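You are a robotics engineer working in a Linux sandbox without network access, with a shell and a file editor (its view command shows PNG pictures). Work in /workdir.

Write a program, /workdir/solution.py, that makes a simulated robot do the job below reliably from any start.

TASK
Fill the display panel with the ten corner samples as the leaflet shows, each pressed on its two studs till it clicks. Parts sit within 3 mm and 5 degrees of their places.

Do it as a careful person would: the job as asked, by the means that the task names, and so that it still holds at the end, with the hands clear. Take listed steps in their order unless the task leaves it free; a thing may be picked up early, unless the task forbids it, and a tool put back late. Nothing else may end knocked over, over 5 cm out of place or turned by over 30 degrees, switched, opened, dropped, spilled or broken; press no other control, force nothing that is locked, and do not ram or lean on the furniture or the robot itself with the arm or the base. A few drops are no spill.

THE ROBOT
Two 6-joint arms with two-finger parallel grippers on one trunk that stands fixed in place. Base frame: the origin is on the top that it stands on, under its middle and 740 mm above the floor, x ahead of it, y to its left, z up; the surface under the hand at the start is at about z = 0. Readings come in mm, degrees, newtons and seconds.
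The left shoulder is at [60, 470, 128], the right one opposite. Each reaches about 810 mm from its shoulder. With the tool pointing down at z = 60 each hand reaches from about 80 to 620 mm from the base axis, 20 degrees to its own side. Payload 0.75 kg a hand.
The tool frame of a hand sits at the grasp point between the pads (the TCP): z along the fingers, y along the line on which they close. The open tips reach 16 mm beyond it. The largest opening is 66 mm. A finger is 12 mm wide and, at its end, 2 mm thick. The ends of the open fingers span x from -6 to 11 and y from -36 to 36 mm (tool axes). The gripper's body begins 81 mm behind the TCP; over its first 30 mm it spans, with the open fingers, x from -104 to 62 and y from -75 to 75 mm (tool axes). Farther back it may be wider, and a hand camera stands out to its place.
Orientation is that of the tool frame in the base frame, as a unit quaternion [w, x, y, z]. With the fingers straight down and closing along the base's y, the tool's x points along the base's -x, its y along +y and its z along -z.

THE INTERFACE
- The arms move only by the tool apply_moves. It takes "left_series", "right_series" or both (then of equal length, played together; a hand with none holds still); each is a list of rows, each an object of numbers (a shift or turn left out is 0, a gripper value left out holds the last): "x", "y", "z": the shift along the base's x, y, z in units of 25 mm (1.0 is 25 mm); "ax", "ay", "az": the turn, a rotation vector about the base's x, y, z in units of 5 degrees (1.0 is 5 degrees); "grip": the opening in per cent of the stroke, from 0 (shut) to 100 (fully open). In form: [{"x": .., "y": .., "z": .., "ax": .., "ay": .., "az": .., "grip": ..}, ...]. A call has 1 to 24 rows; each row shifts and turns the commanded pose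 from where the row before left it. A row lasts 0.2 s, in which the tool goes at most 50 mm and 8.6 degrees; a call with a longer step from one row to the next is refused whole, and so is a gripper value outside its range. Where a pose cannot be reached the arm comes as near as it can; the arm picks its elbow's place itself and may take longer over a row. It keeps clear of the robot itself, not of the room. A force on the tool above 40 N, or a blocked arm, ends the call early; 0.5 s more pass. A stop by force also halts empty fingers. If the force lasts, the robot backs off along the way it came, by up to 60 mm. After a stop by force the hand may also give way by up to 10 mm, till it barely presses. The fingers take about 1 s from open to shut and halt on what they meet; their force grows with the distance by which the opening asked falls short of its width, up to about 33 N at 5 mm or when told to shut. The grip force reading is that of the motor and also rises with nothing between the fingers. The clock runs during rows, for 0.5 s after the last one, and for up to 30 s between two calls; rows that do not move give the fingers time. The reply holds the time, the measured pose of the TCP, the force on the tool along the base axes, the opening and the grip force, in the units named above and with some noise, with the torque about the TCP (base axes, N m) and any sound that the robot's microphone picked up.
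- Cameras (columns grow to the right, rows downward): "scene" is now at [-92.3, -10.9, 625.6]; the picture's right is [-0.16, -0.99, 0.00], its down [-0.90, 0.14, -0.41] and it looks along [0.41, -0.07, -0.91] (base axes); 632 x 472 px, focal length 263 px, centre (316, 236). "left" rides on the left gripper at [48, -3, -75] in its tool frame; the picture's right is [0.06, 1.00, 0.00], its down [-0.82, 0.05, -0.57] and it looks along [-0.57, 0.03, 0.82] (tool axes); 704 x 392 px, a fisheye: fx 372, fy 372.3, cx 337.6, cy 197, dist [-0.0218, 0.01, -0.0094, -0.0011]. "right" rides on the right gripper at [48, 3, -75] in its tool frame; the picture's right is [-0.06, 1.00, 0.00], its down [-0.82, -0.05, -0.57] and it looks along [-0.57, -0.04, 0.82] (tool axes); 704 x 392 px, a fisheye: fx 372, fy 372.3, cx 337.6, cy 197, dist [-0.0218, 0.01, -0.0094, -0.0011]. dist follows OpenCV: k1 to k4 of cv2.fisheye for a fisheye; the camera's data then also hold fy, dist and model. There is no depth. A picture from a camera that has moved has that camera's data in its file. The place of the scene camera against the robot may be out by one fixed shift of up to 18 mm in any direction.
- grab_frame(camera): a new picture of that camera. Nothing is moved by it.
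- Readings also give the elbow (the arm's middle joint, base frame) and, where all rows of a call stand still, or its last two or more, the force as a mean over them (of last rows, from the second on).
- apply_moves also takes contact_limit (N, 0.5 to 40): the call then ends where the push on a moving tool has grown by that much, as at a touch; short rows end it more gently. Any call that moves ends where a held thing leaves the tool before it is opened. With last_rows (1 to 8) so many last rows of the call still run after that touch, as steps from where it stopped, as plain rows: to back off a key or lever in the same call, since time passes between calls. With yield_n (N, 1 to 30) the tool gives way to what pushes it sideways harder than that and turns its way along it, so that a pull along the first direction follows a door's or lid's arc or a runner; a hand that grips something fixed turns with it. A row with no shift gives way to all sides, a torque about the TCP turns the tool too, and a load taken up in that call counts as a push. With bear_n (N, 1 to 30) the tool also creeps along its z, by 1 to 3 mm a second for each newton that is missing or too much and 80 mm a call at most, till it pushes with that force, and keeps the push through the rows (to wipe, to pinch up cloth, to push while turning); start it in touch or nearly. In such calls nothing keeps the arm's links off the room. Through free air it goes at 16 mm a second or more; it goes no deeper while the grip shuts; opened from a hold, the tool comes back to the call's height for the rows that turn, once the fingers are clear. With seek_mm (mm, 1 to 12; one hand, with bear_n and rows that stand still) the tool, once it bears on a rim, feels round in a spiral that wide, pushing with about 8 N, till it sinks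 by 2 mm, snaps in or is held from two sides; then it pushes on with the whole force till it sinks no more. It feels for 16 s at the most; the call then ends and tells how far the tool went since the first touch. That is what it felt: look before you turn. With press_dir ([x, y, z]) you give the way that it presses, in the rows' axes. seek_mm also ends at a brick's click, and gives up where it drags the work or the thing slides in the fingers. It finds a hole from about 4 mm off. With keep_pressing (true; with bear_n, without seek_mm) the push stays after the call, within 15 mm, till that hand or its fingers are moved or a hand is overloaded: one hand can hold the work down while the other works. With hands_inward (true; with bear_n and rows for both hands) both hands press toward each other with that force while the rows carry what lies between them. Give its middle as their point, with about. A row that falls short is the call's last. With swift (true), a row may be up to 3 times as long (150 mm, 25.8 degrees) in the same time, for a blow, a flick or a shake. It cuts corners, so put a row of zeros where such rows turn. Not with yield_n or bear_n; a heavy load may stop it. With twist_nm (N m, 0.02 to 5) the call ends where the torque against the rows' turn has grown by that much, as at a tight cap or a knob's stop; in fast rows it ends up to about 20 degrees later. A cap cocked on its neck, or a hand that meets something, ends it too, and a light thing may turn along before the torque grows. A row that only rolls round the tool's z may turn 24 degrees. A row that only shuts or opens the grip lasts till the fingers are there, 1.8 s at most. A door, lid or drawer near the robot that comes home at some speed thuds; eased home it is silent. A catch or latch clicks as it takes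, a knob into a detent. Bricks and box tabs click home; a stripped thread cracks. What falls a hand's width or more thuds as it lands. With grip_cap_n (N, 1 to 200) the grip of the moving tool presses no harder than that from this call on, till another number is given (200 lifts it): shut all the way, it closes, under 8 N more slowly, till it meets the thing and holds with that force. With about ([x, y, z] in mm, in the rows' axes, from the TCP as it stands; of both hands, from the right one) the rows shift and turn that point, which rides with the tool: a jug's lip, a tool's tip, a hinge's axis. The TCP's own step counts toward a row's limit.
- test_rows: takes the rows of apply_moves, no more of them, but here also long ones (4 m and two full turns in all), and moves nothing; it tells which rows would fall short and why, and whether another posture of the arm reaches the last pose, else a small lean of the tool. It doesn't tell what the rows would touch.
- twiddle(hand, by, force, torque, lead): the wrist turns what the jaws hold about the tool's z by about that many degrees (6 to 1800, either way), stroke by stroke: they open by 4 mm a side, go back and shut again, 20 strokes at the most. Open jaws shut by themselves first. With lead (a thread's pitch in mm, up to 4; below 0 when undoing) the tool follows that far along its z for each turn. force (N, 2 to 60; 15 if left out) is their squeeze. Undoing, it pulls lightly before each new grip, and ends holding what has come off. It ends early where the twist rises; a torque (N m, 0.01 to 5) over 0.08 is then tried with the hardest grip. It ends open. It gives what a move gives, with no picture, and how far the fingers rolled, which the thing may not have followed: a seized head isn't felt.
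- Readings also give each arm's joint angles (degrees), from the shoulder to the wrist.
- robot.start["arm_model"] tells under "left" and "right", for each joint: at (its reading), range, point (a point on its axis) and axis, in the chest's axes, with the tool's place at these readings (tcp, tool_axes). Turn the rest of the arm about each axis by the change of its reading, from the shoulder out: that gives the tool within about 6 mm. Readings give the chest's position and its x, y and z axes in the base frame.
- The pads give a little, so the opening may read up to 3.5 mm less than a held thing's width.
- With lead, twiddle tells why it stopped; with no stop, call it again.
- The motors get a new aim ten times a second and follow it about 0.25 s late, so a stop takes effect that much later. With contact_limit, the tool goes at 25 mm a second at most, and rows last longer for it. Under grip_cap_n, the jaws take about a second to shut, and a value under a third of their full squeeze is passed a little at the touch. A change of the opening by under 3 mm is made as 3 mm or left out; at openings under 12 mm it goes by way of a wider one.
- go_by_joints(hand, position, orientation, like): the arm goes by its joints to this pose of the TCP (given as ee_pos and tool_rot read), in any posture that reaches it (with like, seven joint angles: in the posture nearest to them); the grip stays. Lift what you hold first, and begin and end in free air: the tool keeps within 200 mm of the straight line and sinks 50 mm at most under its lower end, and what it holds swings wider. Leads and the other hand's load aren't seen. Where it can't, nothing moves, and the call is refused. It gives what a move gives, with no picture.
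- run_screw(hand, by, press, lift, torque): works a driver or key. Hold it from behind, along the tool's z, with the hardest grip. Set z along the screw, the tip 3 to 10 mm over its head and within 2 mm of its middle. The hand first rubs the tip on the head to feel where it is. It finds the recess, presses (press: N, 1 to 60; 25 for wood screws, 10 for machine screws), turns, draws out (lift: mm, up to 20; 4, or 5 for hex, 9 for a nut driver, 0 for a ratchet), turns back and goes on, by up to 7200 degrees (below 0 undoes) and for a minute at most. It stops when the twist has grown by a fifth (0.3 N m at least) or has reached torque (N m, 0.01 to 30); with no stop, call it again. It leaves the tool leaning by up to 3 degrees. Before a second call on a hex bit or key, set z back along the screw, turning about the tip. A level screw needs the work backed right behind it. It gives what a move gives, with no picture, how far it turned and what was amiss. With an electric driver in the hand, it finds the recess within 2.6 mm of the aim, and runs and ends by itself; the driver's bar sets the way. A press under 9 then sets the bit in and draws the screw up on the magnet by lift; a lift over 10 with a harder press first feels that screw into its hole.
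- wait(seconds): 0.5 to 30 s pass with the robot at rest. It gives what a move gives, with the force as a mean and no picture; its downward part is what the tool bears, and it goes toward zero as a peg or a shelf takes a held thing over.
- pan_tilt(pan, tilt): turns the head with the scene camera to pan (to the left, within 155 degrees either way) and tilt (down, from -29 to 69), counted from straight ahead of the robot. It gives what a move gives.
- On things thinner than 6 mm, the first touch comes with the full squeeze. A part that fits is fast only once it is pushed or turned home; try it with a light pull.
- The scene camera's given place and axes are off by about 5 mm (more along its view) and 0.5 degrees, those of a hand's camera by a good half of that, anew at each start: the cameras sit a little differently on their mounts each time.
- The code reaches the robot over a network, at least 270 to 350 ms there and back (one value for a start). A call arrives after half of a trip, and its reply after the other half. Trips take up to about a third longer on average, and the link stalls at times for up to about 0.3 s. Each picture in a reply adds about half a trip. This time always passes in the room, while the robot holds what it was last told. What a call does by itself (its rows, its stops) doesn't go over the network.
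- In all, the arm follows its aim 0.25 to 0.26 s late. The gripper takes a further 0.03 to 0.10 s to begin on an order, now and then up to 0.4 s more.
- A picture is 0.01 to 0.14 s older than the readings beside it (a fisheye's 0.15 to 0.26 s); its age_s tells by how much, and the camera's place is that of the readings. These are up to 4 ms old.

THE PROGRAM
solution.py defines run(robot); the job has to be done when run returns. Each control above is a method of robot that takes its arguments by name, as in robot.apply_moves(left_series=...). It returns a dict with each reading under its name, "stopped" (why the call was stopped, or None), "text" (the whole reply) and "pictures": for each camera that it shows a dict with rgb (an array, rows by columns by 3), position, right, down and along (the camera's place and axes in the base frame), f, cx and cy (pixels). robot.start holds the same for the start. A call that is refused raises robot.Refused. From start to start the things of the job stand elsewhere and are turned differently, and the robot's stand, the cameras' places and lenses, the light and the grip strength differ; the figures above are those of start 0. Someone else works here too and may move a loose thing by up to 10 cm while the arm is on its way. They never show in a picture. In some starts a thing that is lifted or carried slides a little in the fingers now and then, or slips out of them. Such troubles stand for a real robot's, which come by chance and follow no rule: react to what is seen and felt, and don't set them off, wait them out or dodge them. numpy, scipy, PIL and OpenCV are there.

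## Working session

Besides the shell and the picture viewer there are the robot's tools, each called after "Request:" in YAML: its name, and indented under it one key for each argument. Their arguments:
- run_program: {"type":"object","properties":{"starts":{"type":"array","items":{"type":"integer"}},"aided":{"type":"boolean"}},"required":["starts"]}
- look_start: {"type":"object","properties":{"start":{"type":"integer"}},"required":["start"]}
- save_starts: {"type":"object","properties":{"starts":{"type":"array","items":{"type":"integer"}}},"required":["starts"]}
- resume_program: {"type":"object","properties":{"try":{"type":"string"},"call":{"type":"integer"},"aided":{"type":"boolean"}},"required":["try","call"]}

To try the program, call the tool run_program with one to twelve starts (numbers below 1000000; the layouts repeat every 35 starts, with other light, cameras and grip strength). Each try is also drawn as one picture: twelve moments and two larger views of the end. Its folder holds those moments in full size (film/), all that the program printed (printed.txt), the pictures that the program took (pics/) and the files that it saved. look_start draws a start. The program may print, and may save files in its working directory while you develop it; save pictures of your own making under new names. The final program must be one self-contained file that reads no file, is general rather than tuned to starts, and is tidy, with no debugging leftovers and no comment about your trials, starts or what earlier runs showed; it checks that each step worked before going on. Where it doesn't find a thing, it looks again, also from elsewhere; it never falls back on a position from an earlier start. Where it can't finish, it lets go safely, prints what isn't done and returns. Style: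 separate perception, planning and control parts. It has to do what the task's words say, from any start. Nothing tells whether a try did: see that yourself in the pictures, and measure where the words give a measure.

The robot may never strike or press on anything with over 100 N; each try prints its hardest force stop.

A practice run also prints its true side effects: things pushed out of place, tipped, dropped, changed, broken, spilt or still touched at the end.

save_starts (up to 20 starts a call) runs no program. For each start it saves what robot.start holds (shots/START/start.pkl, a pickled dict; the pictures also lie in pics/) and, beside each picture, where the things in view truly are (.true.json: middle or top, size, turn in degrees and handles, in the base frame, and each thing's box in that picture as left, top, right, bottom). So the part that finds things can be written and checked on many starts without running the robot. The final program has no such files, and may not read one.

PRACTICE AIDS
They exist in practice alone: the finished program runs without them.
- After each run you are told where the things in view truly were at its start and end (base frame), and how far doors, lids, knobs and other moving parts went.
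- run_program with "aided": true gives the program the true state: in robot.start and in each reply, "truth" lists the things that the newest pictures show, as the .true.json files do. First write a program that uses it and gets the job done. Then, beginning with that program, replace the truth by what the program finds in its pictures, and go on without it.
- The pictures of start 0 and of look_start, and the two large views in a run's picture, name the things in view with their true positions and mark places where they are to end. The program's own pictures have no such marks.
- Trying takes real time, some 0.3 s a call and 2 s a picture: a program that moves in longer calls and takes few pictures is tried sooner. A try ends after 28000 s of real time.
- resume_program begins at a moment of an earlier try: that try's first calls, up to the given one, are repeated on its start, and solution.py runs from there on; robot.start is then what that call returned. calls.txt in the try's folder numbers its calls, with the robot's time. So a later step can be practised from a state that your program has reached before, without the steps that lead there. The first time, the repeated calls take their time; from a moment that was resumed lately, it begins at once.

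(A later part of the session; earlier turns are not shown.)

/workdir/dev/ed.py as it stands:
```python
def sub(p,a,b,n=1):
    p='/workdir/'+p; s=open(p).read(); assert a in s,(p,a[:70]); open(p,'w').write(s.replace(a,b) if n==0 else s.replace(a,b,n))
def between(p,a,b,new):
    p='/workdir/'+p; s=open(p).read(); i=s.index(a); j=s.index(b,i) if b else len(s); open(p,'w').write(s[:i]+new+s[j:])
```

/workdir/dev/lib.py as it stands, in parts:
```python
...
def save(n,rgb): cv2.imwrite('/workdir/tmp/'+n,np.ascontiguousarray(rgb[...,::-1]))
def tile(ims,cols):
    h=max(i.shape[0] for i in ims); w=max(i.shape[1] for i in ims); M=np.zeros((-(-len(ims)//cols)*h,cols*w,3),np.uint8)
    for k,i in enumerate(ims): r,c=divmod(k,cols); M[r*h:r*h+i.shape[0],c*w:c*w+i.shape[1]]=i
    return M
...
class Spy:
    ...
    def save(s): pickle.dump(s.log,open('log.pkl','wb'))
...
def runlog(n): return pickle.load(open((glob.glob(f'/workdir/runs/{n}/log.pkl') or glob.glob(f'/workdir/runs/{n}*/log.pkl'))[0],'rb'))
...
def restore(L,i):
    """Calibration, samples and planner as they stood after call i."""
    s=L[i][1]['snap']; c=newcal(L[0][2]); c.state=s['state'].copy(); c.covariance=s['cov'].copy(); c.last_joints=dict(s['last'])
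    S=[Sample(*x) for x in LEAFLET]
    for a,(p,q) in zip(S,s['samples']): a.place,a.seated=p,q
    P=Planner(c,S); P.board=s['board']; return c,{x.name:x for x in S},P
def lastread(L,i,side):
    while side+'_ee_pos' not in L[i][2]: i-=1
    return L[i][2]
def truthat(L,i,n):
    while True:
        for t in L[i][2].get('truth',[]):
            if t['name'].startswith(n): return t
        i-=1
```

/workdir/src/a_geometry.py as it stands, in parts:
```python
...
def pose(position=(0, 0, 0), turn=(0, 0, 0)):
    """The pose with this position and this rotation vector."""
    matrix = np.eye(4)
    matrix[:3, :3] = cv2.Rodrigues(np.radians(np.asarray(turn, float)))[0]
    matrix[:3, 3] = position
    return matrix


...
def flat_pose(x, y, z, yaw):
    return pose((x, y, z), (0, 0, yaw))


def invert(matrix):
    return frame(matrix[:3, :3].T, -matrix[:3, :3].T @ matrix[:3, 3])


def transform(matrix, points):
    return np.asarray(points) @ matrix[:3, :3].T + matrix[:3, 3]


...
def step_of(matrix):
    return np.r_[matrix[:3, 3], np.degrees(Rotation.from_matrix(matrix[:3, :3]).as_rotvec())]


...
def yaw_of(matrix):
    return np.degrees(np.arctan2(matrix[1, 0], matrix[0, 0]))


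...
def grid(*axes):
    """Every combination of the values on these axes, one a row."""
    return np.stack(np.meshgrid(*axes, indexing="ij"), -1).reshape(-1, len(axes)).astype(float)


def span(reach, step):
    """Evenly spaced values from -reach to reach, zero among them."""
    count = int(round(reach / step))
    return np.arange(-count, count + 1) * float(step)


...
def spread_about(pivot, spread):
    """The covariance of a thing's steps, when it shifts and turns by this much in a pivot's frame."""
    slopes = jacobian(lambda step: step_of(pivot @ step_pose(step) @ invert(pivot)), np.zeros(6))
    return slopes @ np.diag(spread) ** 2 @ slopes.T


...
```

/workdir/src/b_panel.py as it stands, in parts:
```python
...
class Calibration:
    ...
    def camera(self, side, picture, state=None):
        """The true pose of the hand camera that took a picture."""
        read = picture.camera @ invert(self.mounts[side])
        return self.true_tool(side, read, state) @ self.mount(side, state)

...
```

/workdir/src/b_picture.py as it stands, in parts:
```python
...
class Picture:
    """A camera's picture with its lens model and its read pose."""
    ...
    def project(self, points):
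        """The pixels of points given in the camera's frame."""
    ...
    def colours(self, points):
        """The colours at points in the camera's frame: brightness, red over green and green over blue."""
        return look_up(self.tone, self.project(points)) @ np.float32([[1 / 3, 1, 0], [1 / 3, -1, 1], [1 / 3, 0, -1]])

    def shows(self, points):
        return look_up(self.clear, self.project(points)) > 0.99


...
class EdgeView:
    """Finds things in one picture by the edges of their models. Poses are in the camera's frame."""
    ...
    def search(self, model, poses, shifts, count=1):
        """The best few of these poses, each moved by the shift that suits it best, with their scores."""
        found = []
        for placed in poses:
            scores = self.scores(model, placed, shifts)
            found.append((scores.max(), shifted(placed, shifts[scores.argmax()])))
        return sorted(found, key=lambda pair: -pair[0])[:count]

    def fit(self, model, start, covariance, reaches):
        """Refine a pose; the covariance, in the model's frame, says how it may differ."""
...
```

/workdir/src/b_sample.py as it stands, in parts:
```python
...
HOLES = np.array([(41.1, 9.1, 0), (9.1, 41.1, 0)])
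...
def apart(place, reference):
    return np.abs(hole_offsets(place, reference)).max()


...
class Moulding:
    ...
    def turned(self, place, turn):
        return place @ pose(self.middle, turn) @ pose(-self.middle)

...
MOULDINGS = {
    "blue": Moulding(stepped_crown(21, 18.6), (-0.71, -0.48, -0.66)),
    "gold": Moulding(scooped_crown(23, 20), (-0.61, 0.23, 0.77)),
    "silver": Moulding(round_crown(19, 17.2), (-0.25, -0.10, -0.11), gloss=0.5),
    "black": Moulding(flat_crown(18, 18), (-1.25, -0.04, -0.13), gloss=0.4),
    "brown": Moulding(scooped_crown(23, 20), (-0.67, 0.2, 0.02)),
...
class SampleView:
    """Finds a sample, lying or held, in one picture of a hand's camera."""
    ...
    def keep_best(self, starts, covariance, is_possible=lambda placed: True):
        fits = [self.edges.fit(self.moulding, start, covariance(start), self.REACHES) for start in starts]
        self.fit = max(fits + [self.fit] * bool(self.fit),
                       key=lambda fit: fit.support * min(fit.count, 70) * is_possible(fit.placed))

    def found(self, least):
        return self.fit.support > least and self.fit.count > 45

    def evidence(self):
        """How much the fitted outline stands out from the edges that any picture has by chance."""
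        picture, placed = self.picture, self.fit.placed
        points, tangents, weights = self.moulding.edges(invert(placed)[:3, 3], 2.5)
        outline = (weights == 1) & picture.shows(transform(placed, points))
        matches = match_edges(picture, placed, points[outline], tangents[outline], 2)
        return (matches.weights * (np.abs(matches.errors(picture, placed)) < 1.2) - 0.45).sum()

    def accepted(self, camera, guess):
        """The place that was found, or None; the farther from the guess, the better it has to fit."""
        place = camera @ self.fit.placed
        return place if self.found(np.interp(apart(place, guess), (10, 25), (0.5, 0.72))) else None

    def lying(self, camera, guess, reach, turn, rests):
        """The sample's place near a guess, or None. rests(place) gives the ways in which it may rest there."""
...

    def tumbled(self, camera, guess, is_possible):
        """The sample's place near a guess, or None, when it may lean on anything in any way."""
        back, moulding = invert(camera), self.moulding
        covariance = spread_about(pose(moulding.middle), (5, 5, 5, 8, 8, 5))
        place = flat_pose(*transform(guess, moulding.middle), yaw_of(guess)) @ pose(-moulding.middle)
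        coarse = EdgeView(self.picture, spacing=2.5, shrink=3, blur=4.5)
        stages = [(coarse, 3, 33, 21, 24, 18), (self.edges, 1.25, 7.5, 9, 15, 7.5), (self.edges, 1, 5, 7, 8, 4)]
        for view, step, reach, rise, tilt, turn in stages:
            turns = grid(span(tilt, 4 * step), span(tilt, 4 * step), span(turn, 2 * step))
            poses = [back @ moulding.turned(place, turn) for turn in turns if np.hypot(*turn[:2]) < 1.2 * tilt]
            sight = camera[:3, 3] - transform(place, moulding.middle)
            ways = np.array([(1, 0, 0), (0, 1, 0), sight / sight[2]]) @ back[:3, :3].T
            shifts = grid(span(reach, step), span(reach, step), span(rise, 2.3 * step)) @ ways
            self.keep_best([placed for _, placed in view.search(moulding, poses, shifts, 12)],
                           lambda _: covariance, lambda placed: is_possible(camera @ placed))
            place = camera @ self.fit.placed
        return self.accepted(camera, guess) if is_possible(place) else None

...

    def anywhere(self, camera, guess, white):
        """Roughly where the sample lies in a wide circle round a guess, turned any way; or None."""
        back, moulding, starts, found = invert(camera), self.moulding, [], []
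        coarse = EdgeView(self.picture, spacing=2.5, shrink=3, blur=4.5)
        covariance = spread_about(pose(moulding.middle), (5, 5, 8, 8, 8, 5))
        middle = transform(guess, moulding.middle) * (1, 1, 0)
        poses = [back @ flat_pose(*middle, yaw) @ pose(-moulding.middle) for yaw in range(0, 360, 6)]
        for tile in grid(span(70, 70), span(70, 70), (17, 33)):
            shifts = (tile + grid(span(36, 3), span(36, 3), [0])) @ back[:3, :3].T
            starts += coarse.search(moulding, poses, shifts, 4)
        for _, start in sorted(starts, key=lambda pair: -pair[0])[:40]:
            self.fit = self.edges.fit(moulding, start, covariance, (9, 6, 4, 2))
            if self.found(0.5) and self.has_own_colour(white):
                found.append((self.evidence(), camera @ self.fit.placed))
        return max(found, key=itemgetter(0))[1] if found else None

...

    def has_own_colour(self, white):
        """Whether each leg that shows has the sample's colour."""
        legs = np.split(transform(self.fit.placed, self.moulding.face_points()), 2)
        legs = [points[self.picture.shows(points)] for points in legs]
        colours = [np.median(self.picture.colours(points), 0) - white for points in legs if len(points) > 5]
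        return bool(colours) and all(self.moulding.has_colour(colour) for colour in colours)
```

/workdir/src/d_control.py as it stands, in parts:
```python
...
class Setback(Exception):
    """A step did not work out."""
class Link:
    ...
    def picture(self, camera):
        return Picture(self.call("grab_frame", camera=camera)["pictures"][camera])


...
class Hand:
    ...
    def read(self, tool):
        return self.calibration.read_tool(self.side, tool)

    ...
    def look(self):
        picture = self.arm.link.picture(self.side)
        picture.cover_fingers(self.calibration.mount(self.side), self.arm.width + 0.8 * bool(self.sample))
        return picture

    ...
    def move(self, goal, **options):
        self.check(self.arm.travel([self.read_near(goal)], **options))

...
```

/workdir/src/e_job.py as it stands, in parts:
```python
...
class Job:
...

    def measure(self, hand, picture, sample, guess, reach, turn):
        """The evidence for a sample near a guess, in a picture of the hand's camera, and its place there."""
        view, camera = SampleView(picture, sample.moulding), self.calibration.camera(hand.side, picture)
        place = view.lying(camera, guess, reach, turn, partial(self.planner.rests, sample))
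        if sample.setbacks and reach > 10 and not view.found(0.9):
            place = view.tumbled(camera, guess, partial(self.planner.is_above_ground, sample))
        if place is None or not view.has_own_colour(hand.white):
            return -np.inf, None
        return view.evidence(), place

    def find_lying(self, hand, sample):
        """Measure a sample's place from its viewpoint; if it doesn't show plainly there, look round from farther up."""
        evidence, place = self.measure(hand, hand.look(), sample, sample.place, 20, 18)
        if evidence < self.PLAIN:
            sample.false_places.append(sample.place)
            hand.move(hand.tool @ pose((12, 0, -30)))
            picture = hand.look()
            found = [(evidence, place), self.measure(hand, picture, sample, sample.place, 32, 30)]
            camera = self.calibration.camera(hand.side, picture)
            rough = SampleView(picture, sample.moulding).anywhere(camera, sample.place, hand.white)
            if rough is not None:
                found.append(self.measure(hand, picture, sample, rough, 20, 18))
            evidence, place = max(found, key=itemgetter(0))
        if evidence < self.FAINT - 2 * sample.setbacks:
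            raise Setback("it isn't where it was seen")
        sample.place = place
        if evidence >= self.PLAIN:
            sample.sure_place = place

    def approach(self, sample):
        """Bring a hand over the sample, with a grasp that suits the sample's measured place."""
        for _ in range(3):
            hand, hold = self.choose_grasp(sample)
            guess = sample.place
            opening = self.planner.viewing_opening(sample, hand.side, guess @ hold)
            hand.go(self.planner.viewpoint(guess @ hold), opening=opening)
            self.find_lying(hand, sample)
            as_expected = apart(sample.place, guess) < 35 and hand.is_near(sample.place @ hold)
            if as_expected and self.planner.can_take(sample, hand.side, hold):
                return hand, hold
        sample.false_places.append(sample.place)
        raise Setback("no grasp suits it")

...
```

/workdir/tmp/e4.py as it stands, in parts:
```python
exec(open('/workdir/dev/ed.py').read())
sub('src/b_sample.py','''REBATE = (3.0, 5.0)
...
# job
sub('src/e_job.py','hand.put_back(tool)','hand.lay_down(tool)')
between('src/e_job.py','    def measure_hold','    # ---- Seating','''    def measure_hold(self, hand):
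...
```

View /workdir/tmp/a.png

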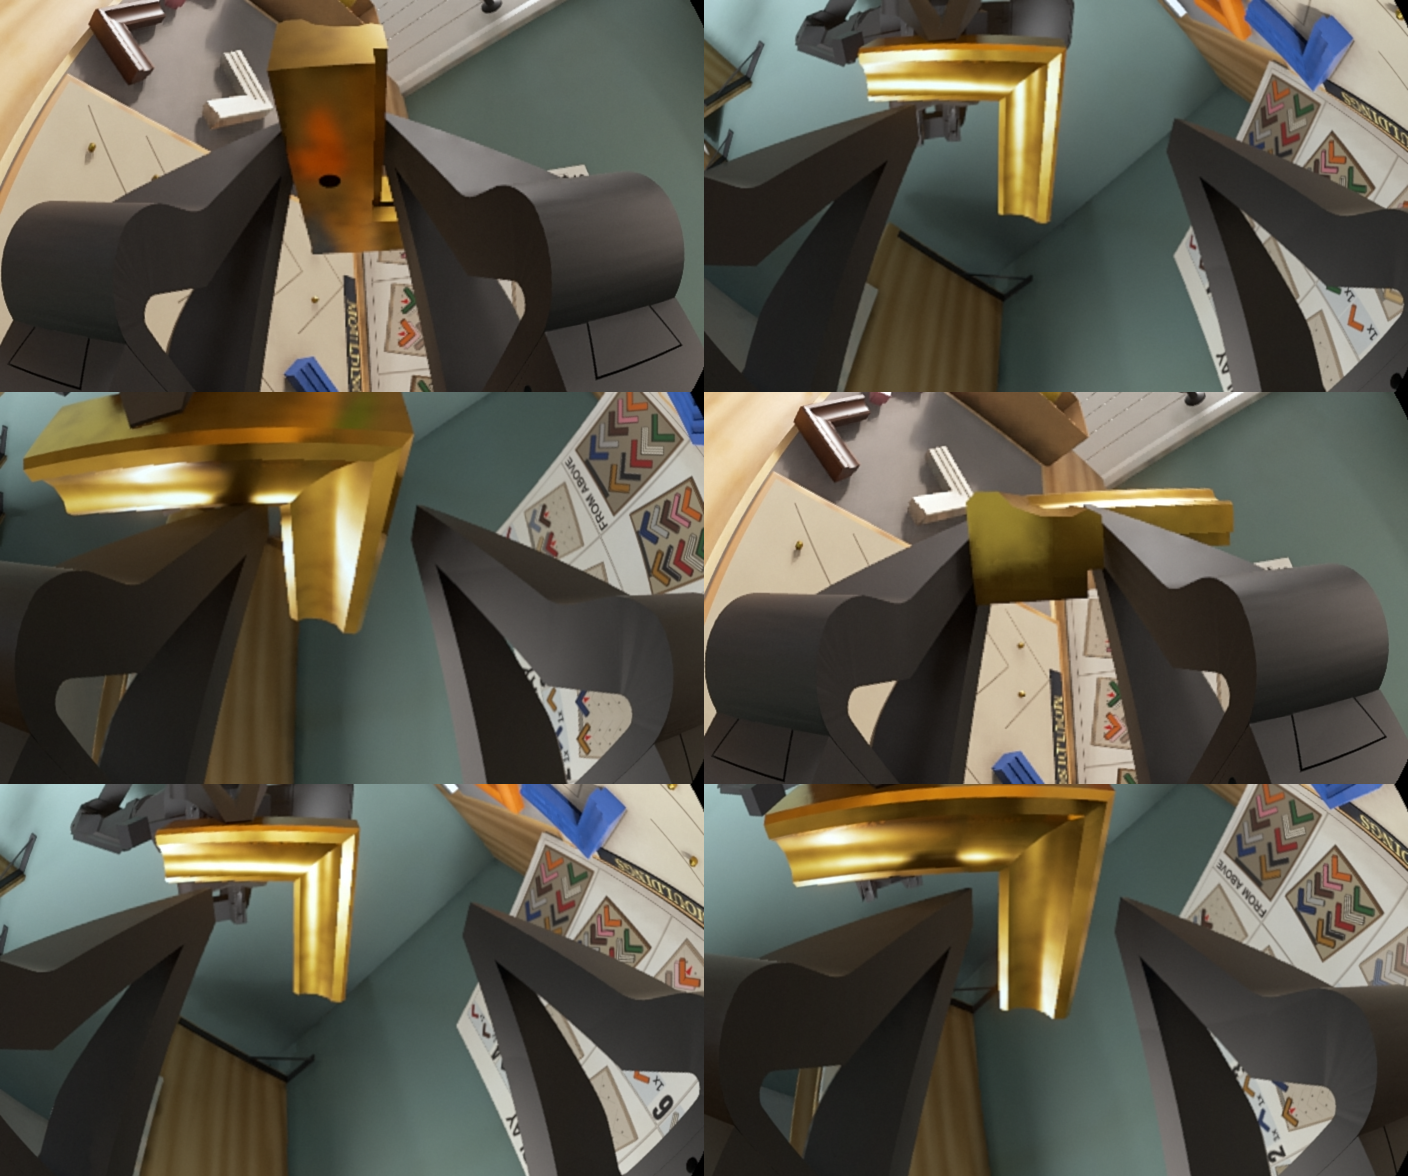

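```bash
cd /workdir && cat dev/ed.py && cat > tmp/e8.py <<'EOF'
exec(open('/workdir/dev/ed.py').read())
p='/workdir/src/b_sample.py'; s=open(p).read()
a=s.index('    def tumbled(self'); b=s.index('    def anywhere(self')
s=s[:a]+'''    def roam(self, camera, place, stages, spread, is_possible=lambda place: True):
        """The best place in stages of search, each with its step and its reach across, up, in tilt and in turn."""
        back, moulding = invert(camera), self.moulding
        covariance = spread_about(pose(moulding.middle), spread)
        for view, step, reach, rise, tilt, turn in stages:
            turns = grid(span(tilt, 4 * step), span(tilt, 4 * step), span(turn, 2 * step))
            poses = [back @ moulding.turned(place, turn) for turn in turns if np.hypot(*turn[:2]) < 1.2 * tilt]
            sight = camera[:3, 3] - transform(place, moulding.middle)
            ways = np.array([(1, 0, 0), (0, 1, 0), sight / sight[2]]) @ back[:3, :3].T
            shifts = grid(span(reach, step), span(reach, step), span(rise, 2.3 * step)) @ ways
            self.keep_best([placed for _, placed in view.search(moulding, poses, shifts, 12)],
                           lambda _: covariance, lambda placed: is_possible(camera @ placed))
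            place = camera @ self.fit.placed
        return place

    def tumbled(self, camera, guess, is_possible):
        """The sample's place near a guess, or None, when it may lean on anything in any way."""
        level = flat_pose(*transform(guess, self.moulding.middle), yaw_of(guess)) @ pose(-self.moulding.middle)
        coarse = EdgeView(self.picture, spacing=2.5, shrink=3, blur=4.5)
        stages = [(coarse, 3, 33, 21, 24, 18), (self.edges, 1.25, 7.5, 9, 15, 7.5), (self.edges, 1, 5, 7, 8, 4)]
        place = self.roam(camera, level, stages, (5, 5, 5, 8, 8, 5), is_possible)
        return self.accepted(camera, guess) if is_possible(place) else None

    def offered(self, camera, guess):
        """The sample's place close to a guess, or None, when the other hand holds it up."""
        place = self.roam(invert(guess) @ camera, np.eye(4), [(self.edges, 1, 11, 5, 4, 4)], (2, 2, 2, 1.5, 1.5, 1.5))
        return guess @ place if self.found(0.6) and apart(place, np.eye(4)) < 13 else None

'''+s[b:]
open(p,'w').write(s)
EOF
python tmp/e8.py; cat > tmp/t_off.py <<'EOF'
exec(open('/workdir/dev/lib.py').read())
for run in sys.argv[1:]:
    L=runlog(run); prev=None; k2=0
    for i,(n,k,r) in enumerate(L):
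        if k.get('kind')!='offered': continue
        side=list(r['pictures'])[0]; p=Picture(r['pictures'][side]); p.clear=k['clear'].astype(np.float32); m=MOULDINGS[k['name']]; m=m.reverse if k['reverse'] else m
        g=k['guess'] if k2%2==0 or prev is None else prev; t=time.time()
        v=SampleView(p,m); q=v.offered(k['camera'],g); prev=q
        q2=k['camera']@v.fit.placed
        print(i,k['name'][:4],int(k['reverse']),q is not None,round(v.fit.support,2),v.fit.count,np.round(step_of(pose(-m.middle)@invert(g)@q2@pose(m.middle)),0).astype(int).tolist(),end=' | ' if k2%2==0 else f' {time.time()-t:.1f}s\n'); k2+=1
EOF
(OMP_NUM_THREADS=1 timeout 500 python tmp/t_off.py 033_start3 > tmp/o1.txt &  OMP_NUM_THREADS=1 timeout 500 python tmp/t_off.py 033_start8 > tmp/o2.txt; wait); cat tmp/o1.txt tmp/o2.txt
```

```text
def sub(p,a,b,n=1):
    p='/workdir/'+p; s=open(p).read(); assert a in s,(p,a[:70]); open(p,'w').write(s.replace(a,b) if n==0 else s.replace(a,b,n))
def between(p,a,b,new):
    p='/workdir/'+p; s=open(p).read(); i=s.index(a); j=s.index(b,i) if b else len(s); open(p,'w').write(s[:i]+new+s[j:])
36 blue 1 True 0.94 213 [1, 1, 0, 0, -1, 0] | 40 blue 1 True 0.97 159 [0, 0, 0, 0, 0, 0] 0.9s
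71 blue 0 True 0.82 280 [-1, -1, -3, 1, 1, 1] | 73 blue 0 True 0.92 289 [1, -1, 0, 0, 0, 0] 1.1s
124 gold 1 True 0.92 204 [-7, -6, -3, 1, 0, -1] | 127 gold 1 True 0.94 164 [0, 1, -1, 1, 0, 0] 0.6s
158 gold 0 True 0.97 286 [4, 6, 1, 0, -1, 0] | 162 gold 0 True 0.97 285 [-1, -1, 0, 0, -1, 0] 1.3s
198 gold 0 True 0.95 280 [4, 6, 1, 0, -1, 0] | 201 gold 0 True 0.96 231 [-1, 1, -1, 0, -1, 0] 1.2s
256 silv 1 True 0.9 183 [2, 1, -1, 0, -2, 0] | 258 silv 1 True 0.88 162 [-1, -1, 0, -1, 2, 0] 0.6s
290 silv 0 True 0.9 137 [-4, -2, -2, -1, 1, 0] | 292 silv 0 True 0.94 143 [1, 0, 1, 0, 0, 0] 0.7s
333 blac 1 True 0.94 237 [-2, -3, -4, 1, 0, 0] | 337 blac 1 True 0.94 145 [-1, -2, 0, 0, 0, 0] 0.7s
388 blac 0 True 0.89 185 [2, 1, -1, 1, -1, 0] | 391 blac 0 True 0.96 164 [0, 0, 0, 0, 0, 0] 0.6s
429 brow 1 True 0.97 220 [1, 1, -1, 0, 1, 0] | 431 brow 1 True 0.98 170 [1, 0, 0, 0, 0, 0] 0.7s
464 brow 0 True 0.96 190 [-3, -2, 0, -1, 1, 1] | 466 brow 0 True 0.95 166 [-1, 0, 0, 1, -1, 0] 0.8s
508 red 1 True 0.97 186 [0, -2, -1, -1, -1, 0] | 512 red 1 True 0.99 168 [-1, -1, 0, 1, 0, 0] 0.6s
545 red 0 True 0.96 135 [-1, -1, -4, 1, 0, 0] | 548 red 0 True 0.97 152 [1, 1, -1, 0, 0, 0] 0.5s
592 pink 1 True 0.96 216 [0, 1, 1, -1, 1, 0] | 595 pink 1 True 1.0 224 [1, 0, 0, 1, -1, 0] 0.6s
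627 pink 0 True 0.96 123 [0, 0, 3, 2, 0, 0] | 629 pink 0 True 0.98 128 [0, 0, -2, -3, 0, 0] 0.4s
671 whit 1 True 0.94 214 [0, 0, -1, 1, 0, 0] | 674 whit 1 True 0.97 181 [1, 1, -1, 0, 0, 0] 0.6s
707 whit 0 True 0.84 239 [0, 0, 2, -1, 0, 0] | 710 whit 0 True 0.88 207 [-1, -1, 0, 0, 0, 0] 0.9s
756 oran 1 True 0.98 170 [1, 2, 1, 0, -1, 0] | 759 oran 1 True 0.99 153 [0, 1, 0, 0, 1, 0] 0.9s
794 oran 0 True 0.95 147 [-4, 0, -1, 0, 1, 0] | 798 oran 0 True 0.98 151 [-1, -1, 0, 0, 0, 0] 0.8s
837 gree 1 True 0.97 192 [1, 1, 1, -1, 0, 0] | 841 gree 1 True 0.99 149 [1, 1, -1, 1, -1, 0] 0.6s
876 gree 0 True 0.97 205 [0, 0, -1, 0, 0, 0] | 879 gree 0 True 0.97 228 [1, 1, 0, 0, 0, 0] 0.8s
37 blue 1 True 0.85 193 [-2, 1, 2, 0, 0, 1] | 40 blue 1 True 0.92 208 [-1, 0, 0, 0, 0, 0] 0.7s
79 blue 0 True 0.81 256 [-1, 1, -1, 0, 0, 2] | 82 blue 0 True 0.92 247 [2, 1, 1, 0, 0, 0] 1.0s
150 gold 1 True 0.93 210 [-2, -1, -3, 0, 1, 1] | 154 gold 1 True 0.94 160 [0, 0, 0, 0, 0, 0] 0.8s
187 gold 0 True 0.95 262 [0, 2, 0, 0, 1, 1] | 191 gold 0 True 0.94 279 [1, 1, 1, 0, 0, 0] 1.2s
289 silv 1 True 0.87 192 [-3, -1, 1, -2, 0, 1] | 291 silv 1 True 0.9 183 [-1, 0, 0, 0, 1, 0] 0.7s
328 silv 0 True 0.91 138 [-1, 2, -2, 0, 0, 1] | 330 silv 0 True 0.98 149 [0, 0, 1, -1, 0, 0] 0.6s
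372 blac 1 True 0.88 186 [1, 1, -4, 1, 0, 1] | 375 blac 1 True 0.91 193 [0, 0, 0, 0, 0, 0] 0.8s
433 blac 0 True 0.89 186 [-1, -2, 0, 0, -1, 1] | 437 blac 0 True 0.92 192 [-1, 1, 0, -1, 0, 0] 0.8s
478 brow 1 True 0.95 216 [0, 2, -1, 0, 0, 1] | 480 brow 1 True 0.97 149 [0, -1, -1, 0, 0, 0] 0.6s
513 brow 0 True 0.98 188 [-4, -5, 1, -1, 0, 1] | 517 brow 0 True 0.98 281 [-1, 0, 0, 0, 0, 0] 1.0s
575 red 1 True 0.95 209 [-1, -4, 1, 0, 0, 2] | 578 red 1 True 0.93 177 [-1, -1, 0, 0, 0, 0] 0.7s
611 red 0 True 0.99 154 [2, 3, -3, 1, -2, 2] | 614 red 0 True 0.96 134 [1, 0, 1, -2, 3, 0] 0.5s
656 pink 1 True 0.96 215 [-2, 0, 1, -2, 2, 1] | 659 pink 1 True 0.99 194 [0, -1, 0, 0, 0, 0] 0.6s
693 pink 0 True 0.99 147 [-2, -2, 3, -1, 1, 1] | 697 pink 0 True 1.0 128 [-1, -1, 0, -1, 1, 0] 0.5s
738 whit 1 True 0.95 215 [-4, 0, 0, -1, 0, 1] | 741 whit 1 True 0.95 187 [1, 0, 0, 0, 0, 0] 0.6s
776 whit 0 True 0.75 217 [0, -1, 2, -1, 1, 1] | 779 whit 0 True 0.84 265 [0, -1, -1, 0, 0, 0] 0.9s
822 oran 1 True 0.89 196 [-2, -1, 2, -1, 1, 2] | 825 oran 1 True 0.91 172 [0, 0, 0, 0, 0, 0] 0.7s
861 oran 0 True 0.96 148 [-3, 0, 0, -1, 1, 1] | 863 oran 0 True 0.96 148 [-1, -1, 0, 0, 0, 0] 0.5s
902 gree 1 True 0.97 193 [-1, -2, 1, 0, 0, 1] | 904 gree 1 True 0.98 173 [0, -1, 0, 0, 1, 0] 0.6s
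936 gree 0 True 0.94 200 [2, 2, 0, -1, 0, 1] | 939 gree 0 True 0.95 272 [1, 1, 0, 0, 0, 0] 0.8s
```

```bash
cd /workdir && cat > tmp/mkud.py <<'EOF'
exec(open('/workdir/dev/lib.py').read())
D=[]
for run in sys.argv[1:]:
    L=runlog(run)
    for i,(n,k,r) in enumerate(L):
        if k.get('kind')!='lying' or n!='grab_frame': continue
        side=list(r['pictures'])[0]; rd=lastread(L,i,side)
        cam=k['camera']; place=cam@k['placed']
        if rd[side+'_width']<55: continue
        t=truthat(L,i,k['name']); 
        c,S,P=restore(L,i)
        D.append(dict(run=run,i=i,name=k['name'],reverse=k.get('reverse',False),pic=r['pictures'][side],clear=k['clear'],camera=cam,guess=k['guess'],placed=k['placed'],truth=t,snap=k['snap'],start=L[0][2],side=side))
pickle.dump(D,open('/workdir/tmp/ud.pkl','wb')); print(len(D),sum(d['reverse'] for d in D))
ims=[]
for d in D:
    if not d['reverse']: continue
    p=Picture(d['pic']); m=MOULDINGS[d['name']].reverse; px=p.project(transform(d['placed'],m.pieces.reshape(-1,3))); c=(px.min(0)+px.max(0))/2
    im=p.rgb.copy()
    for q in p.project(transform(d['placed']@m.flip,HOLES)): cv2.circle(im,tuple(int(x) for x in q),12,(0,255,0),1)
    a=np.clip(c-(140,105),0,(704-280,392-210)).astype(int); ims.append(im[a[1]:a[1]+210,a[0]:a[0]+280])
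save('a.png',tile(ims[:25],5))
EOF
OMP_NUM_THREADS=1 timeout 500 python tmp/mkud.py 033_start3 033_start8
```

```text
53 26
```

View /workdir/tmp/a.png

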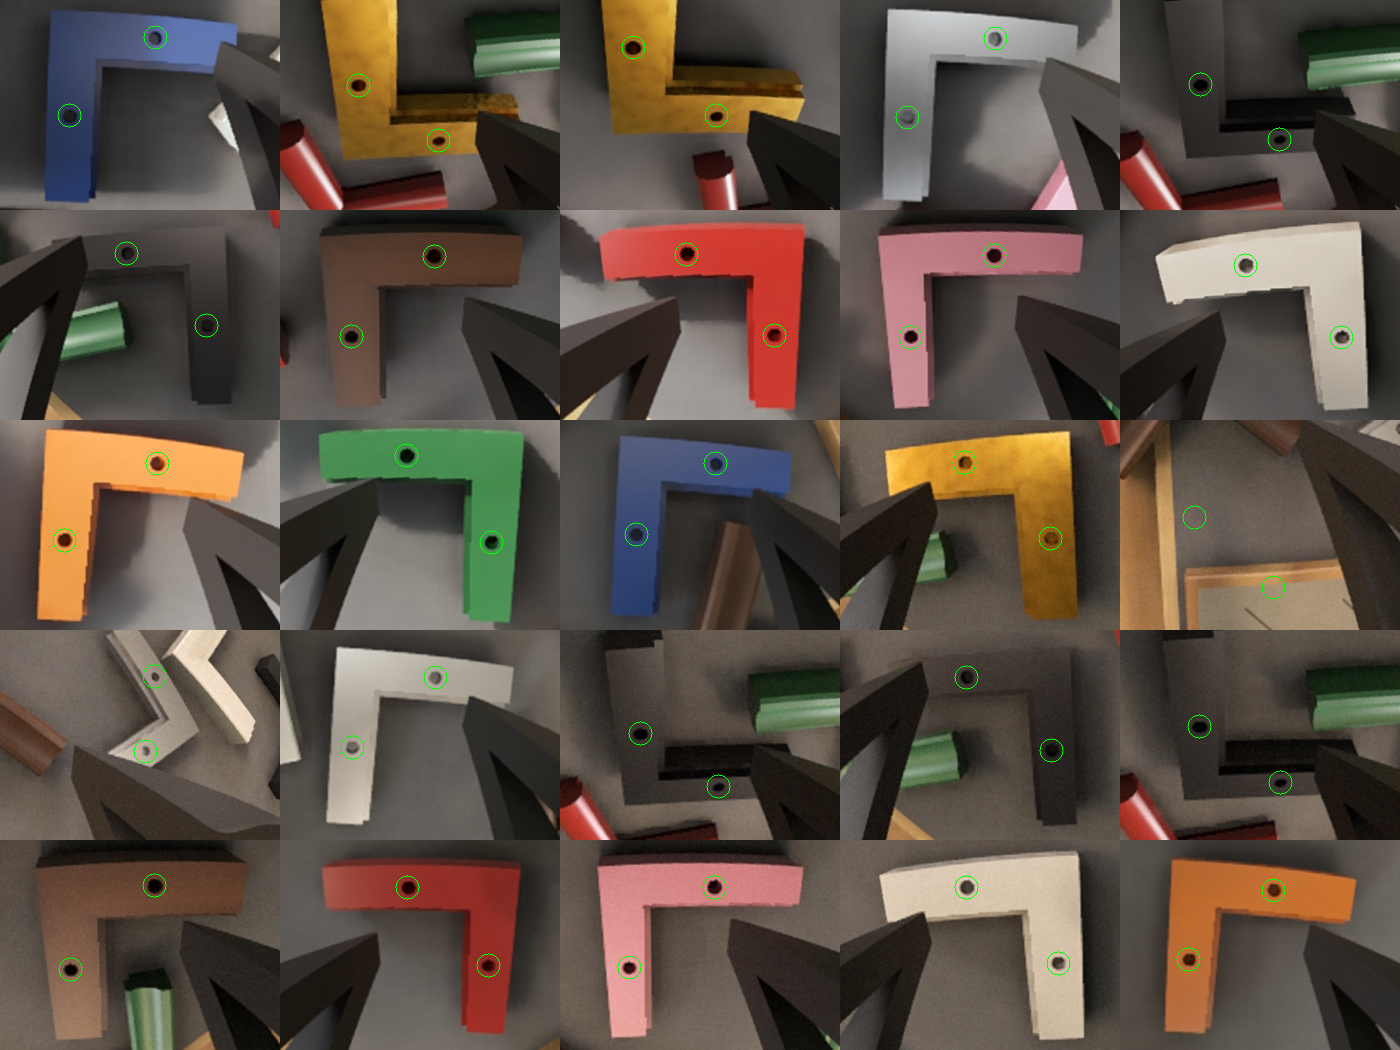

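```bash
cd /workdir && cat > tmp/e9.py <<'EOF'
exec(open('/workdir/dev/ed.py').read())
sub('src/b_sample.py','''    def has_own_colour(self, white):''','''    def holes(self, placed):
        """How much darker than the leg before and after it each hole in sight is, for a reverse near this pose."""
        self.keep_best([placed], lambda _: spread_about(pose(self.moulding.middle), (3, 3, 3, 4, 4, 3)))
        disc, found = grid(span(1.2, 0.6), span(1.2, 0.6), [0]), []
        for hole, along in zip(HOLES + (0, 0, self.moulding.height), np.eye(3)):
            spots = hole + grid(span(2.5, 0.5), span(2.5, 0.5), [0])[:, None] + np.outer((-6, 0, 6), along)
            points = transform(self.fit.placed, spots[:, :, None] + disc)
            before, here, after = self.picture.colours(points)[..., 0].mean(2).T
            if self.picture.shows(points).all():
                found.append((np.minimum(before, after) - here).max())
        return found

    def has_own_colour(self, white):''')
EOF
python tmp/e9.py; cat > tmp/t_ud.py <<'EOF'
exec(open('/workdir/dev/lib.py').read())
out=[]
for run in sys.argv[2:]:
    L=runlog(run)
    for i,(n,k,r) in enumerate(L):
        if k.get('kind')!='lying' or n!='grab_frame': continue
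        side=list(r['pictures'])[0]; rd=lastread(L,i,side)
        p=Picture(r['pictures'][side]); p.clear=k['clear'].astype(np.float32); m=MOULDINGS[k['name']]; rev=k.get('reverse',False)
        placed=k['placed']
        if (k['camera']@placed)[2,3]>19: continue
        v=SampleView(p,m)
        if rev:
            if rd[side+'_width']>55:
                v.lying(k['camera'],k['guess'],20,18,lambda g:[flat_pose(*g[:2,3],9,yaw_of(g))]); placed=v.fit.placed; e=v.evidence()
            else: e=0
        else: e=0
        v=SampleView(p,m.reverse); h=v.holes(placed)
        out.append((run,i,k['name'],rev,rd[side+'_width']>55,h,v.fit.support,e))
pickle.dump(out,open(sys.argv[1],'wb'))
EOF
ls -d runs/030_* runs/032_* | wc -l; (OMP_NUM_THREADS=1 timeout 550 python tmp/t_ud.py tmp/ud0.pkl 033_start3 $(ls runs | grep ^030_ | head -6) & OMP_NUM_THREADS=1 timeout 550 python tmp/t_ud.py tmp/ud1.pkl 033_start8 $(ls runs | grep ^030_ | tail -6); wait); python - <<'EOF'
import pickle,numpy as np
O=pickle.load(open('/workdir/tmp/ud0.pkl','rb'))+pickle.load(open('/workdir/tmp/ud1.pkl','rb'))
for o in O:
    if o[3]: print(o[1],o[2],int(o[4]),np.round(o[5],2).tolist(),round(o[6],2),round(o[7]),end=' | ')
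N=[o for o in O if not o[3]]; print('\nneg',len(N),np.bincount([len(o[5]) for o in N]))
for n in (1,2):
    M=sorted([o for o in N if len(o[5])==n],key=lambda o:-min(o[5]))
    print(n,[(o[0][4:],o[1],o[2],int(o[4]),np.round(o[5],2).tolist()) for o in M[:8]])
EOF
```

```text
14
61 blue 1 [0.6399999856948853, 0.6100000143051147] 1.0 35 | 63 blue 0 [0.3700000047683716, 1.0700000524520874] 0.95 0 | 147 gold 1 [1.4199999570846558, 1.4600000381469727] 0.98 31 | 149 gold 0 [1.5099999904632568] 0.98 0 | 186 gold 1 [1.399999976158142] 0.99 41 | 188 gold 0 [1.4800000190734863] 0.98 0 | 279 silver 1 [0.3100000023841858, 0.5699999928474426] 0.88 41 | 281 silver 0 [0.28999999165534973, 0.8899999856948853] 0.91 0 | 356 black 1 [] 0.56 11 | 359 black 0 [] 0.97 0 | 377 black 1 [0.8600000143051147, 0.5099999904632568] 0.99 27 | 379 black 0 [0.27000001072883606] 0.97 0 | 452 brown 1 [1.7999999523162842, 1.590000033378601] 0.93 3 | 454 brown 0 [1.4299999475479126] 0.95 0 | 533 red 1 [1.7699999809265137, 1.3300000429153442] 0.9 31 | 535 red 0 [1.4199999570846558, 1.190000057220459] 0.96 0 | 616 pink 1 [1.9299999475479126, 1.7100000381469727] 0.95 40 | 618 pink 0 [2.069999933242798, 1.559999942779541] 0.96 0 | 696 white 1 [1.1299999952316284, 1.149999976158142] 0.93 2 | 698 white 0 [1.2300000190734863, 0.8399999737739563] 0.99 0 | 783 orange 1 [1.409999966621399, 1.1299999952316284] 1.0 55 | 785 orange 0 [1.190000057220459, 0.8999999761581421] 0.99 0 | 862 green 1 [1.690000057220459, 1.6299999952316284] 0.98 46 | 866 green 0 [1.2599999904632568, 1.649999976158142] 1.0 0 | 64 blue 1 [0.6899999976158142, 0.7799999713897705] 0.98 21 | 67 blue 0 [0.6899999976158142, 1.350000023841858] 0.99 0 | 175 gold 1 [0.9700000286102295, 0.4300000071525574] 0.98 47 | 177 gold 0 [1.2400000095367432, 0.1599999964237213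] 0.97 0 | 313 silver 1 [0.75] 0.72 45 | 317 silver 1 [0.5400000214576721, 0.5600000023841858] 0.91 52 | 319 silver 0 [0.46000000834465027, 0.6800000071525574] 0.95 0 | 397 black 1 [] 0.73 17 | 400 black 0 [] 0.86 0 | 417 black 1 [0.9900000095367432, 0.9599999785423279] 0.9 31 | 421 black 1 [] 0.71 12 | 423 black 0 [] 0.92 0 | 501 brown 1 [2.1500000953674316] 0.94 43 | 503 brown 0 [1.2000000476837158] 0.92 0 | 599 red 1 [1.4700000286102295, 1.309999942779541] 0.91 28 | 601 red 0 [1.440000057220459, 1.159999966621399] 0.98 0 | 680 pink 1 [1.7599999904632568, 1.8799999952316284] 0.95 55 | 683 pink 0 [1.8700000047683716, 1.7599999904632568] 0.96 0 | 765 white 1 [1.1299999952316284, 1.1200000047683716] 1.0 20 | 767 white 0 [1.1200000047683716, 1.0299999713897705] 1.0 0 | 848 orange 1 [1.2400000095367432, 0.9800000190734863] 0.94 33 | 851 orange 0 [1.0199999809265137, 1.0199999809265137] 1.0 0 | 925 green 1 [1.2599999904632568, 1.659999966621399] 0.95 38 | 927 green 0 [1.2599999904632568, 1.2699999809265137] 1.0 0 | 
neg 393 [  1  61 331]
1 [('start12', 125, 'gold', 0, [0.10000000149011612]), ('start3', 218, 'gold', 0, [0.10000000149011612]), ('start19', 77, 'gold', 0, [0.07000000029802322]), ('start8', 214, 'gold', 0, [0.07000000029802322]), ('start4', 79, 'gold', 0, [0.07000000029802322]), ('start21', 81, 'gold', 0, [0.05999999865889549]), ('start23', 120, 'gold', 0, [0.05999999865889549]), ('start24', 88, 'gold', 0, [0.05999999865889549])]
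2 [('start16', 69, 'gold', 1, [0.09000000357627869, 0.12999999523162842]), ('start23', 118, 'gold', 1, [0.07000000029802322, 0.09000000357627869]), ('start22', 82, 'gold', 1, [0.07000000029802322, 0.09000000357627869]), ('start23', 86, 'gold', 1, [0.07000000029802322, 0.1899999976158142]), ('start23', 103, 'gold', 0, [0.17000000178813934, 0.05999999865889549]), ('start4', 77, 'gold', 1, [0.05999999865889549, 0.18000000715255737]), ('start21', 74, 'gold', 1, [0.05999999865889549, 0.09000000357627869]), ('start18', 53, 'gold', 1, [0.05000000074505806, 0.07000000029802322])]
```

```bash
cd /workdir && cat > tmp/e10.py <<'EOF'
exec(open('/workdir/dev/ed.py').read())
between('src/b_sample.py','    def holes(self, placed):','    def has_own_colour','''    def shows_holes(self, placed, if_hidden):
        """Whether a reverse near this pose has holes: spots that are darker than the leg before and after them."""
        self.keep_best([placed], lambda _: spread_about(pose(self.moulding.middle), (3, 3, 3, 4, 4, 3)))
        patch, darkness = grid(span(1.2, 0.6), span(1.2, 0.6), [0]), []
        for hole, along in zip(HOLES + (0, 0, self.moulding.height), np.eye(3)):
            spots = hole + grid(span(2.5, 0.5), span(2.5, 0.5), [0])[:, None] + np.outer((-6, 0, 6), along)
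            points = transform(self.fit.placed, spots[:, :, None] + patch)
            before, here, after = self.picture.colours(points)[..., 0].mean(2).T
            in_sight = self.picture.shows(points[:, ::2]).all((1, 2))
            if in_sight.mean() > 0.3:
                darkness.append(min((np.minimum(before, after) - here)[in_sight].max(), 0.35))
        return np.mean(darkness) > 0.2 if darkness else if_hidden

''')
between('src/e_job.py','    def measure(self, hand, picture','    def approach','''    def measure(self, hand, picture, sample, guess, reach, turn):
        """The evidence for a sample near a guess, in a picture of the hand's camera, and its place there.

        After a setback it may have fallen, so a wide search allows for it to lean and to lie either way up.
        """
        camera, found = self.calibration.camera(hand.side, picture), [(-np.inf, None)]
        fallen = sample.setbacks > 0 and reach > 10
        for moulding in [sample.moulding] + [sample.moulding.reverse] * fallen:
            view = SampleView(picture, moulding)
            place = view.lying(camera, guess, reach, turn, partial(self.planner.rests, sample))
            if fallen and not view.found(0.9):
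                place = view.tumbled(camera, guess, partial(self.planner.is_above_ground, sample))
            if place is not None and view.has_own_colour(hand.white):
                found.append((view.evidence(), place))
        return max(found, key=itemgetter(0))

    def find_lying(self, hand, sample):
        """Measure a sample's place from its viewpoint; if it doesn't show plainly there, look round from farther up."""
        picture = hand.look()
        evidence, place = self.measure(hand, picture, sample, sample.place, 20, 18)
        if evidence < self.PLAIN:
            sample.false_places.append(sample.place)
            hand.move(hand.tool @ pose((12, 0, -30)))
            picture = hand.look()
            found = [(evidence, place), self.measure(hand, picture, sample, sample.place, 32, 30)]
            camera = self.calibration.camera(hand.side, picture)
            rough = SampleView(picture, sample.moulding).anywhere(camera, sample.place, hand.white)
            if rough is not None:
                found.append(self.measure(hand, picture, sample, rough, 20, 18))
            evidence, place = max(found, key=itemgetter(0))
        if evidence < self.FAINT - 2 * sample.setbacks:
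            raise Setback("it isn't where it was seen")
        sample.place = place
        if evidence >= self.PLAIN:
            sample.sure_place = place
        if sample.setbacks:
            placed = invert(self.calibration.camera(hand.side, picture)) @ place
            underside = SampleView(picture, MOULDINGS[sample.name].reverse)
            sample.upside_down = underside.shows_holes(placed, if_hidden=sample.upside_down)

''')
sub('tmp/t_ud.py','h=v.holes(placed)','h=v.shows_holes(placed,None)')
EOF
python tmp/e10.py; (OMP_NUM_THREADS=1 timeout 550 python tmp/t_ud.py tmp/ud0.pkl 033_start3 $(ls runs | grep ^030_ | head -6) & OMP_NUM_THREADS=1 timeout 550 python tmp/t_ud.py tmp/ud1.pkl 033_start8 $(ls runs | grep ^030_ | tail -6); wait); python - <<'EOF'
import pickle,numpy as np,collections
O=pickle.load(open('/workdir/tmp/ud0.pkl','rb'))+pickle.load(open('/workdir/tmp/ud1.pkl','rb'))
print(collections.Counter((o[3],None if o[5] is None else bool(o[5])) for o in O))
print([o[:6] for o in O if o[5] is None or o[5]!=o[3]])
EOF
cat runs/031_*/printed.txt | sed 's/The [a-z]* sample: //' | cut -c1-110 | sort | uniq -c | sort -rn; grep -c . runs/031_*/printed.txt | sed 's/.*start//; s/.printed.txt//' | tr '\n' ' '
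```

```text
Counter({(False, False): 392, (True, True): 48, (False, None): 1})
[('030_start19', 275, 'white', False, True, None)]
     14 it doesn't go on its studs.
     13 no grasp reaches it.
      9 All ten samples have clicked onto the panel.
      5 it has swung in the fingers.
      4 it isn't seen in the fingers.
      3 it isn't where it was seen.
      2 the left arm is at the end of its reach.
      1 the right hand was stopped: stopped in row 11 (right hand): the held thing left the tool; the commanded pose i
      1 the right arm is at the end of its reach.
      1 it has gone from under the hand.
      1 Not on the panel: red, pink, white, orange, green.
      1 Not on the panel: pink, white, orange, green.
      1 Not on the panel: brown, red, pink, white, orange, green.
1015:15 1016:1 1017:1 1018:1 1019:1 1020:2 1021:15 1022:1 1023:1 1024:1 1025:2 1026:15 
```

```bash
cd /workdir && ls runs | sed 's/_start.*//' | uniq -c | tr '\n' ' '; echo; grep -l "left the tool" runs/*/trace.txt runs/*/printed.txt | cut -d/ -f2 | sort -u | tr '\n' ' '; echo; for f in $(grep -L DROPPED $(grep -l "left the tool" runs/*/trace.txt)); do echo "== $f"; grep -A9 "! .*left the tool" $f | grep -E "left the tool|lying|tumbled" | cut -c1-200 | head -4; done
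```

```text
      1 002       1 004       1 005       1 006       1 007       1 008       1 009       1 010       1 011       1 012       1 013       1 014       1 015       1 016       1 017       1 020       2 021       4 022       8 023      12 024       1 025      12 026       6 027       6 028      12 029      12 030      12 031       2 032       2 033 
024_start14 024_start21 026_start25 028_start3 028_start32 029_start12 029_start6 030_start12 030_start14 030_start19 030_start23 031_start1015 
== runs/024_start14/trace.txt
294   540    ! apply_moves stopped in row 6 (right hand): the held thing left the tool; the commanded pose is now the measured one  
294   540 SETBACK in mount the right hand was stopped: stopped in row 6 (right hand): the held thing left the tool; the commanded pose is now the measured one
300   552   lying green True 0.97 230 moved [ 3.6  0.9 -2.4  1.8 -1.7  2.5] z,tilt [6.6 2.4] ([237.0, -202.0, 18.0], -63.0, 0, [9.0, 27.0])
== runs/024_start21/trace.txt
 37    78    ! apply_moves stopped in row 1 (right hand): the held thing left the tool; the commanded pose is now the measured one  
 37    78 SETBACK in mount the right hand was stopped: stopped in row 1 (right hand): the held thing left the tool; the commanded pose is now the measured one
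 46    93   lying blue True 0.88 224 moved [12.6  8.6  1.1 -0.1  0.7  0.5] z,tilt [26.1  0.7] ([450.0, -79.0, 36.0], -89.0, 0, [26.0, 45.0])
 62   118   lying gold True 0.96 216 moved [-0.2  2.6  0.7  0.2  0.4 -3. ] z,tilt [9.7 0.5] ([417.0, 345.0, 19.0], -78.0, 0, [9.0, 29.0])
== runs/026_start25/trace.txt
266   508    ! apply_moves stopped in row 5 (left hand): the held thing left the tool; the commanded pose is now the measured one  
266   508 SETBACK in mount the left hand was stopped: stopped in row 5 (left hand): the held thing left the tool; the commanded pose is now the measured one
273   524   lying pink True 0.87 146 moved [ 7.6 -0.7  1.8  0.4  0.4  0.1] z,tilt [10.8  0.5] ([244.0, 312.0, 18.0], -15.0, 0, [9.0, 26.0])
278   532    ! apply_moves stopped in row 3 (left hand): the held thing left the tool; the commanded pose is now the measured one  
```

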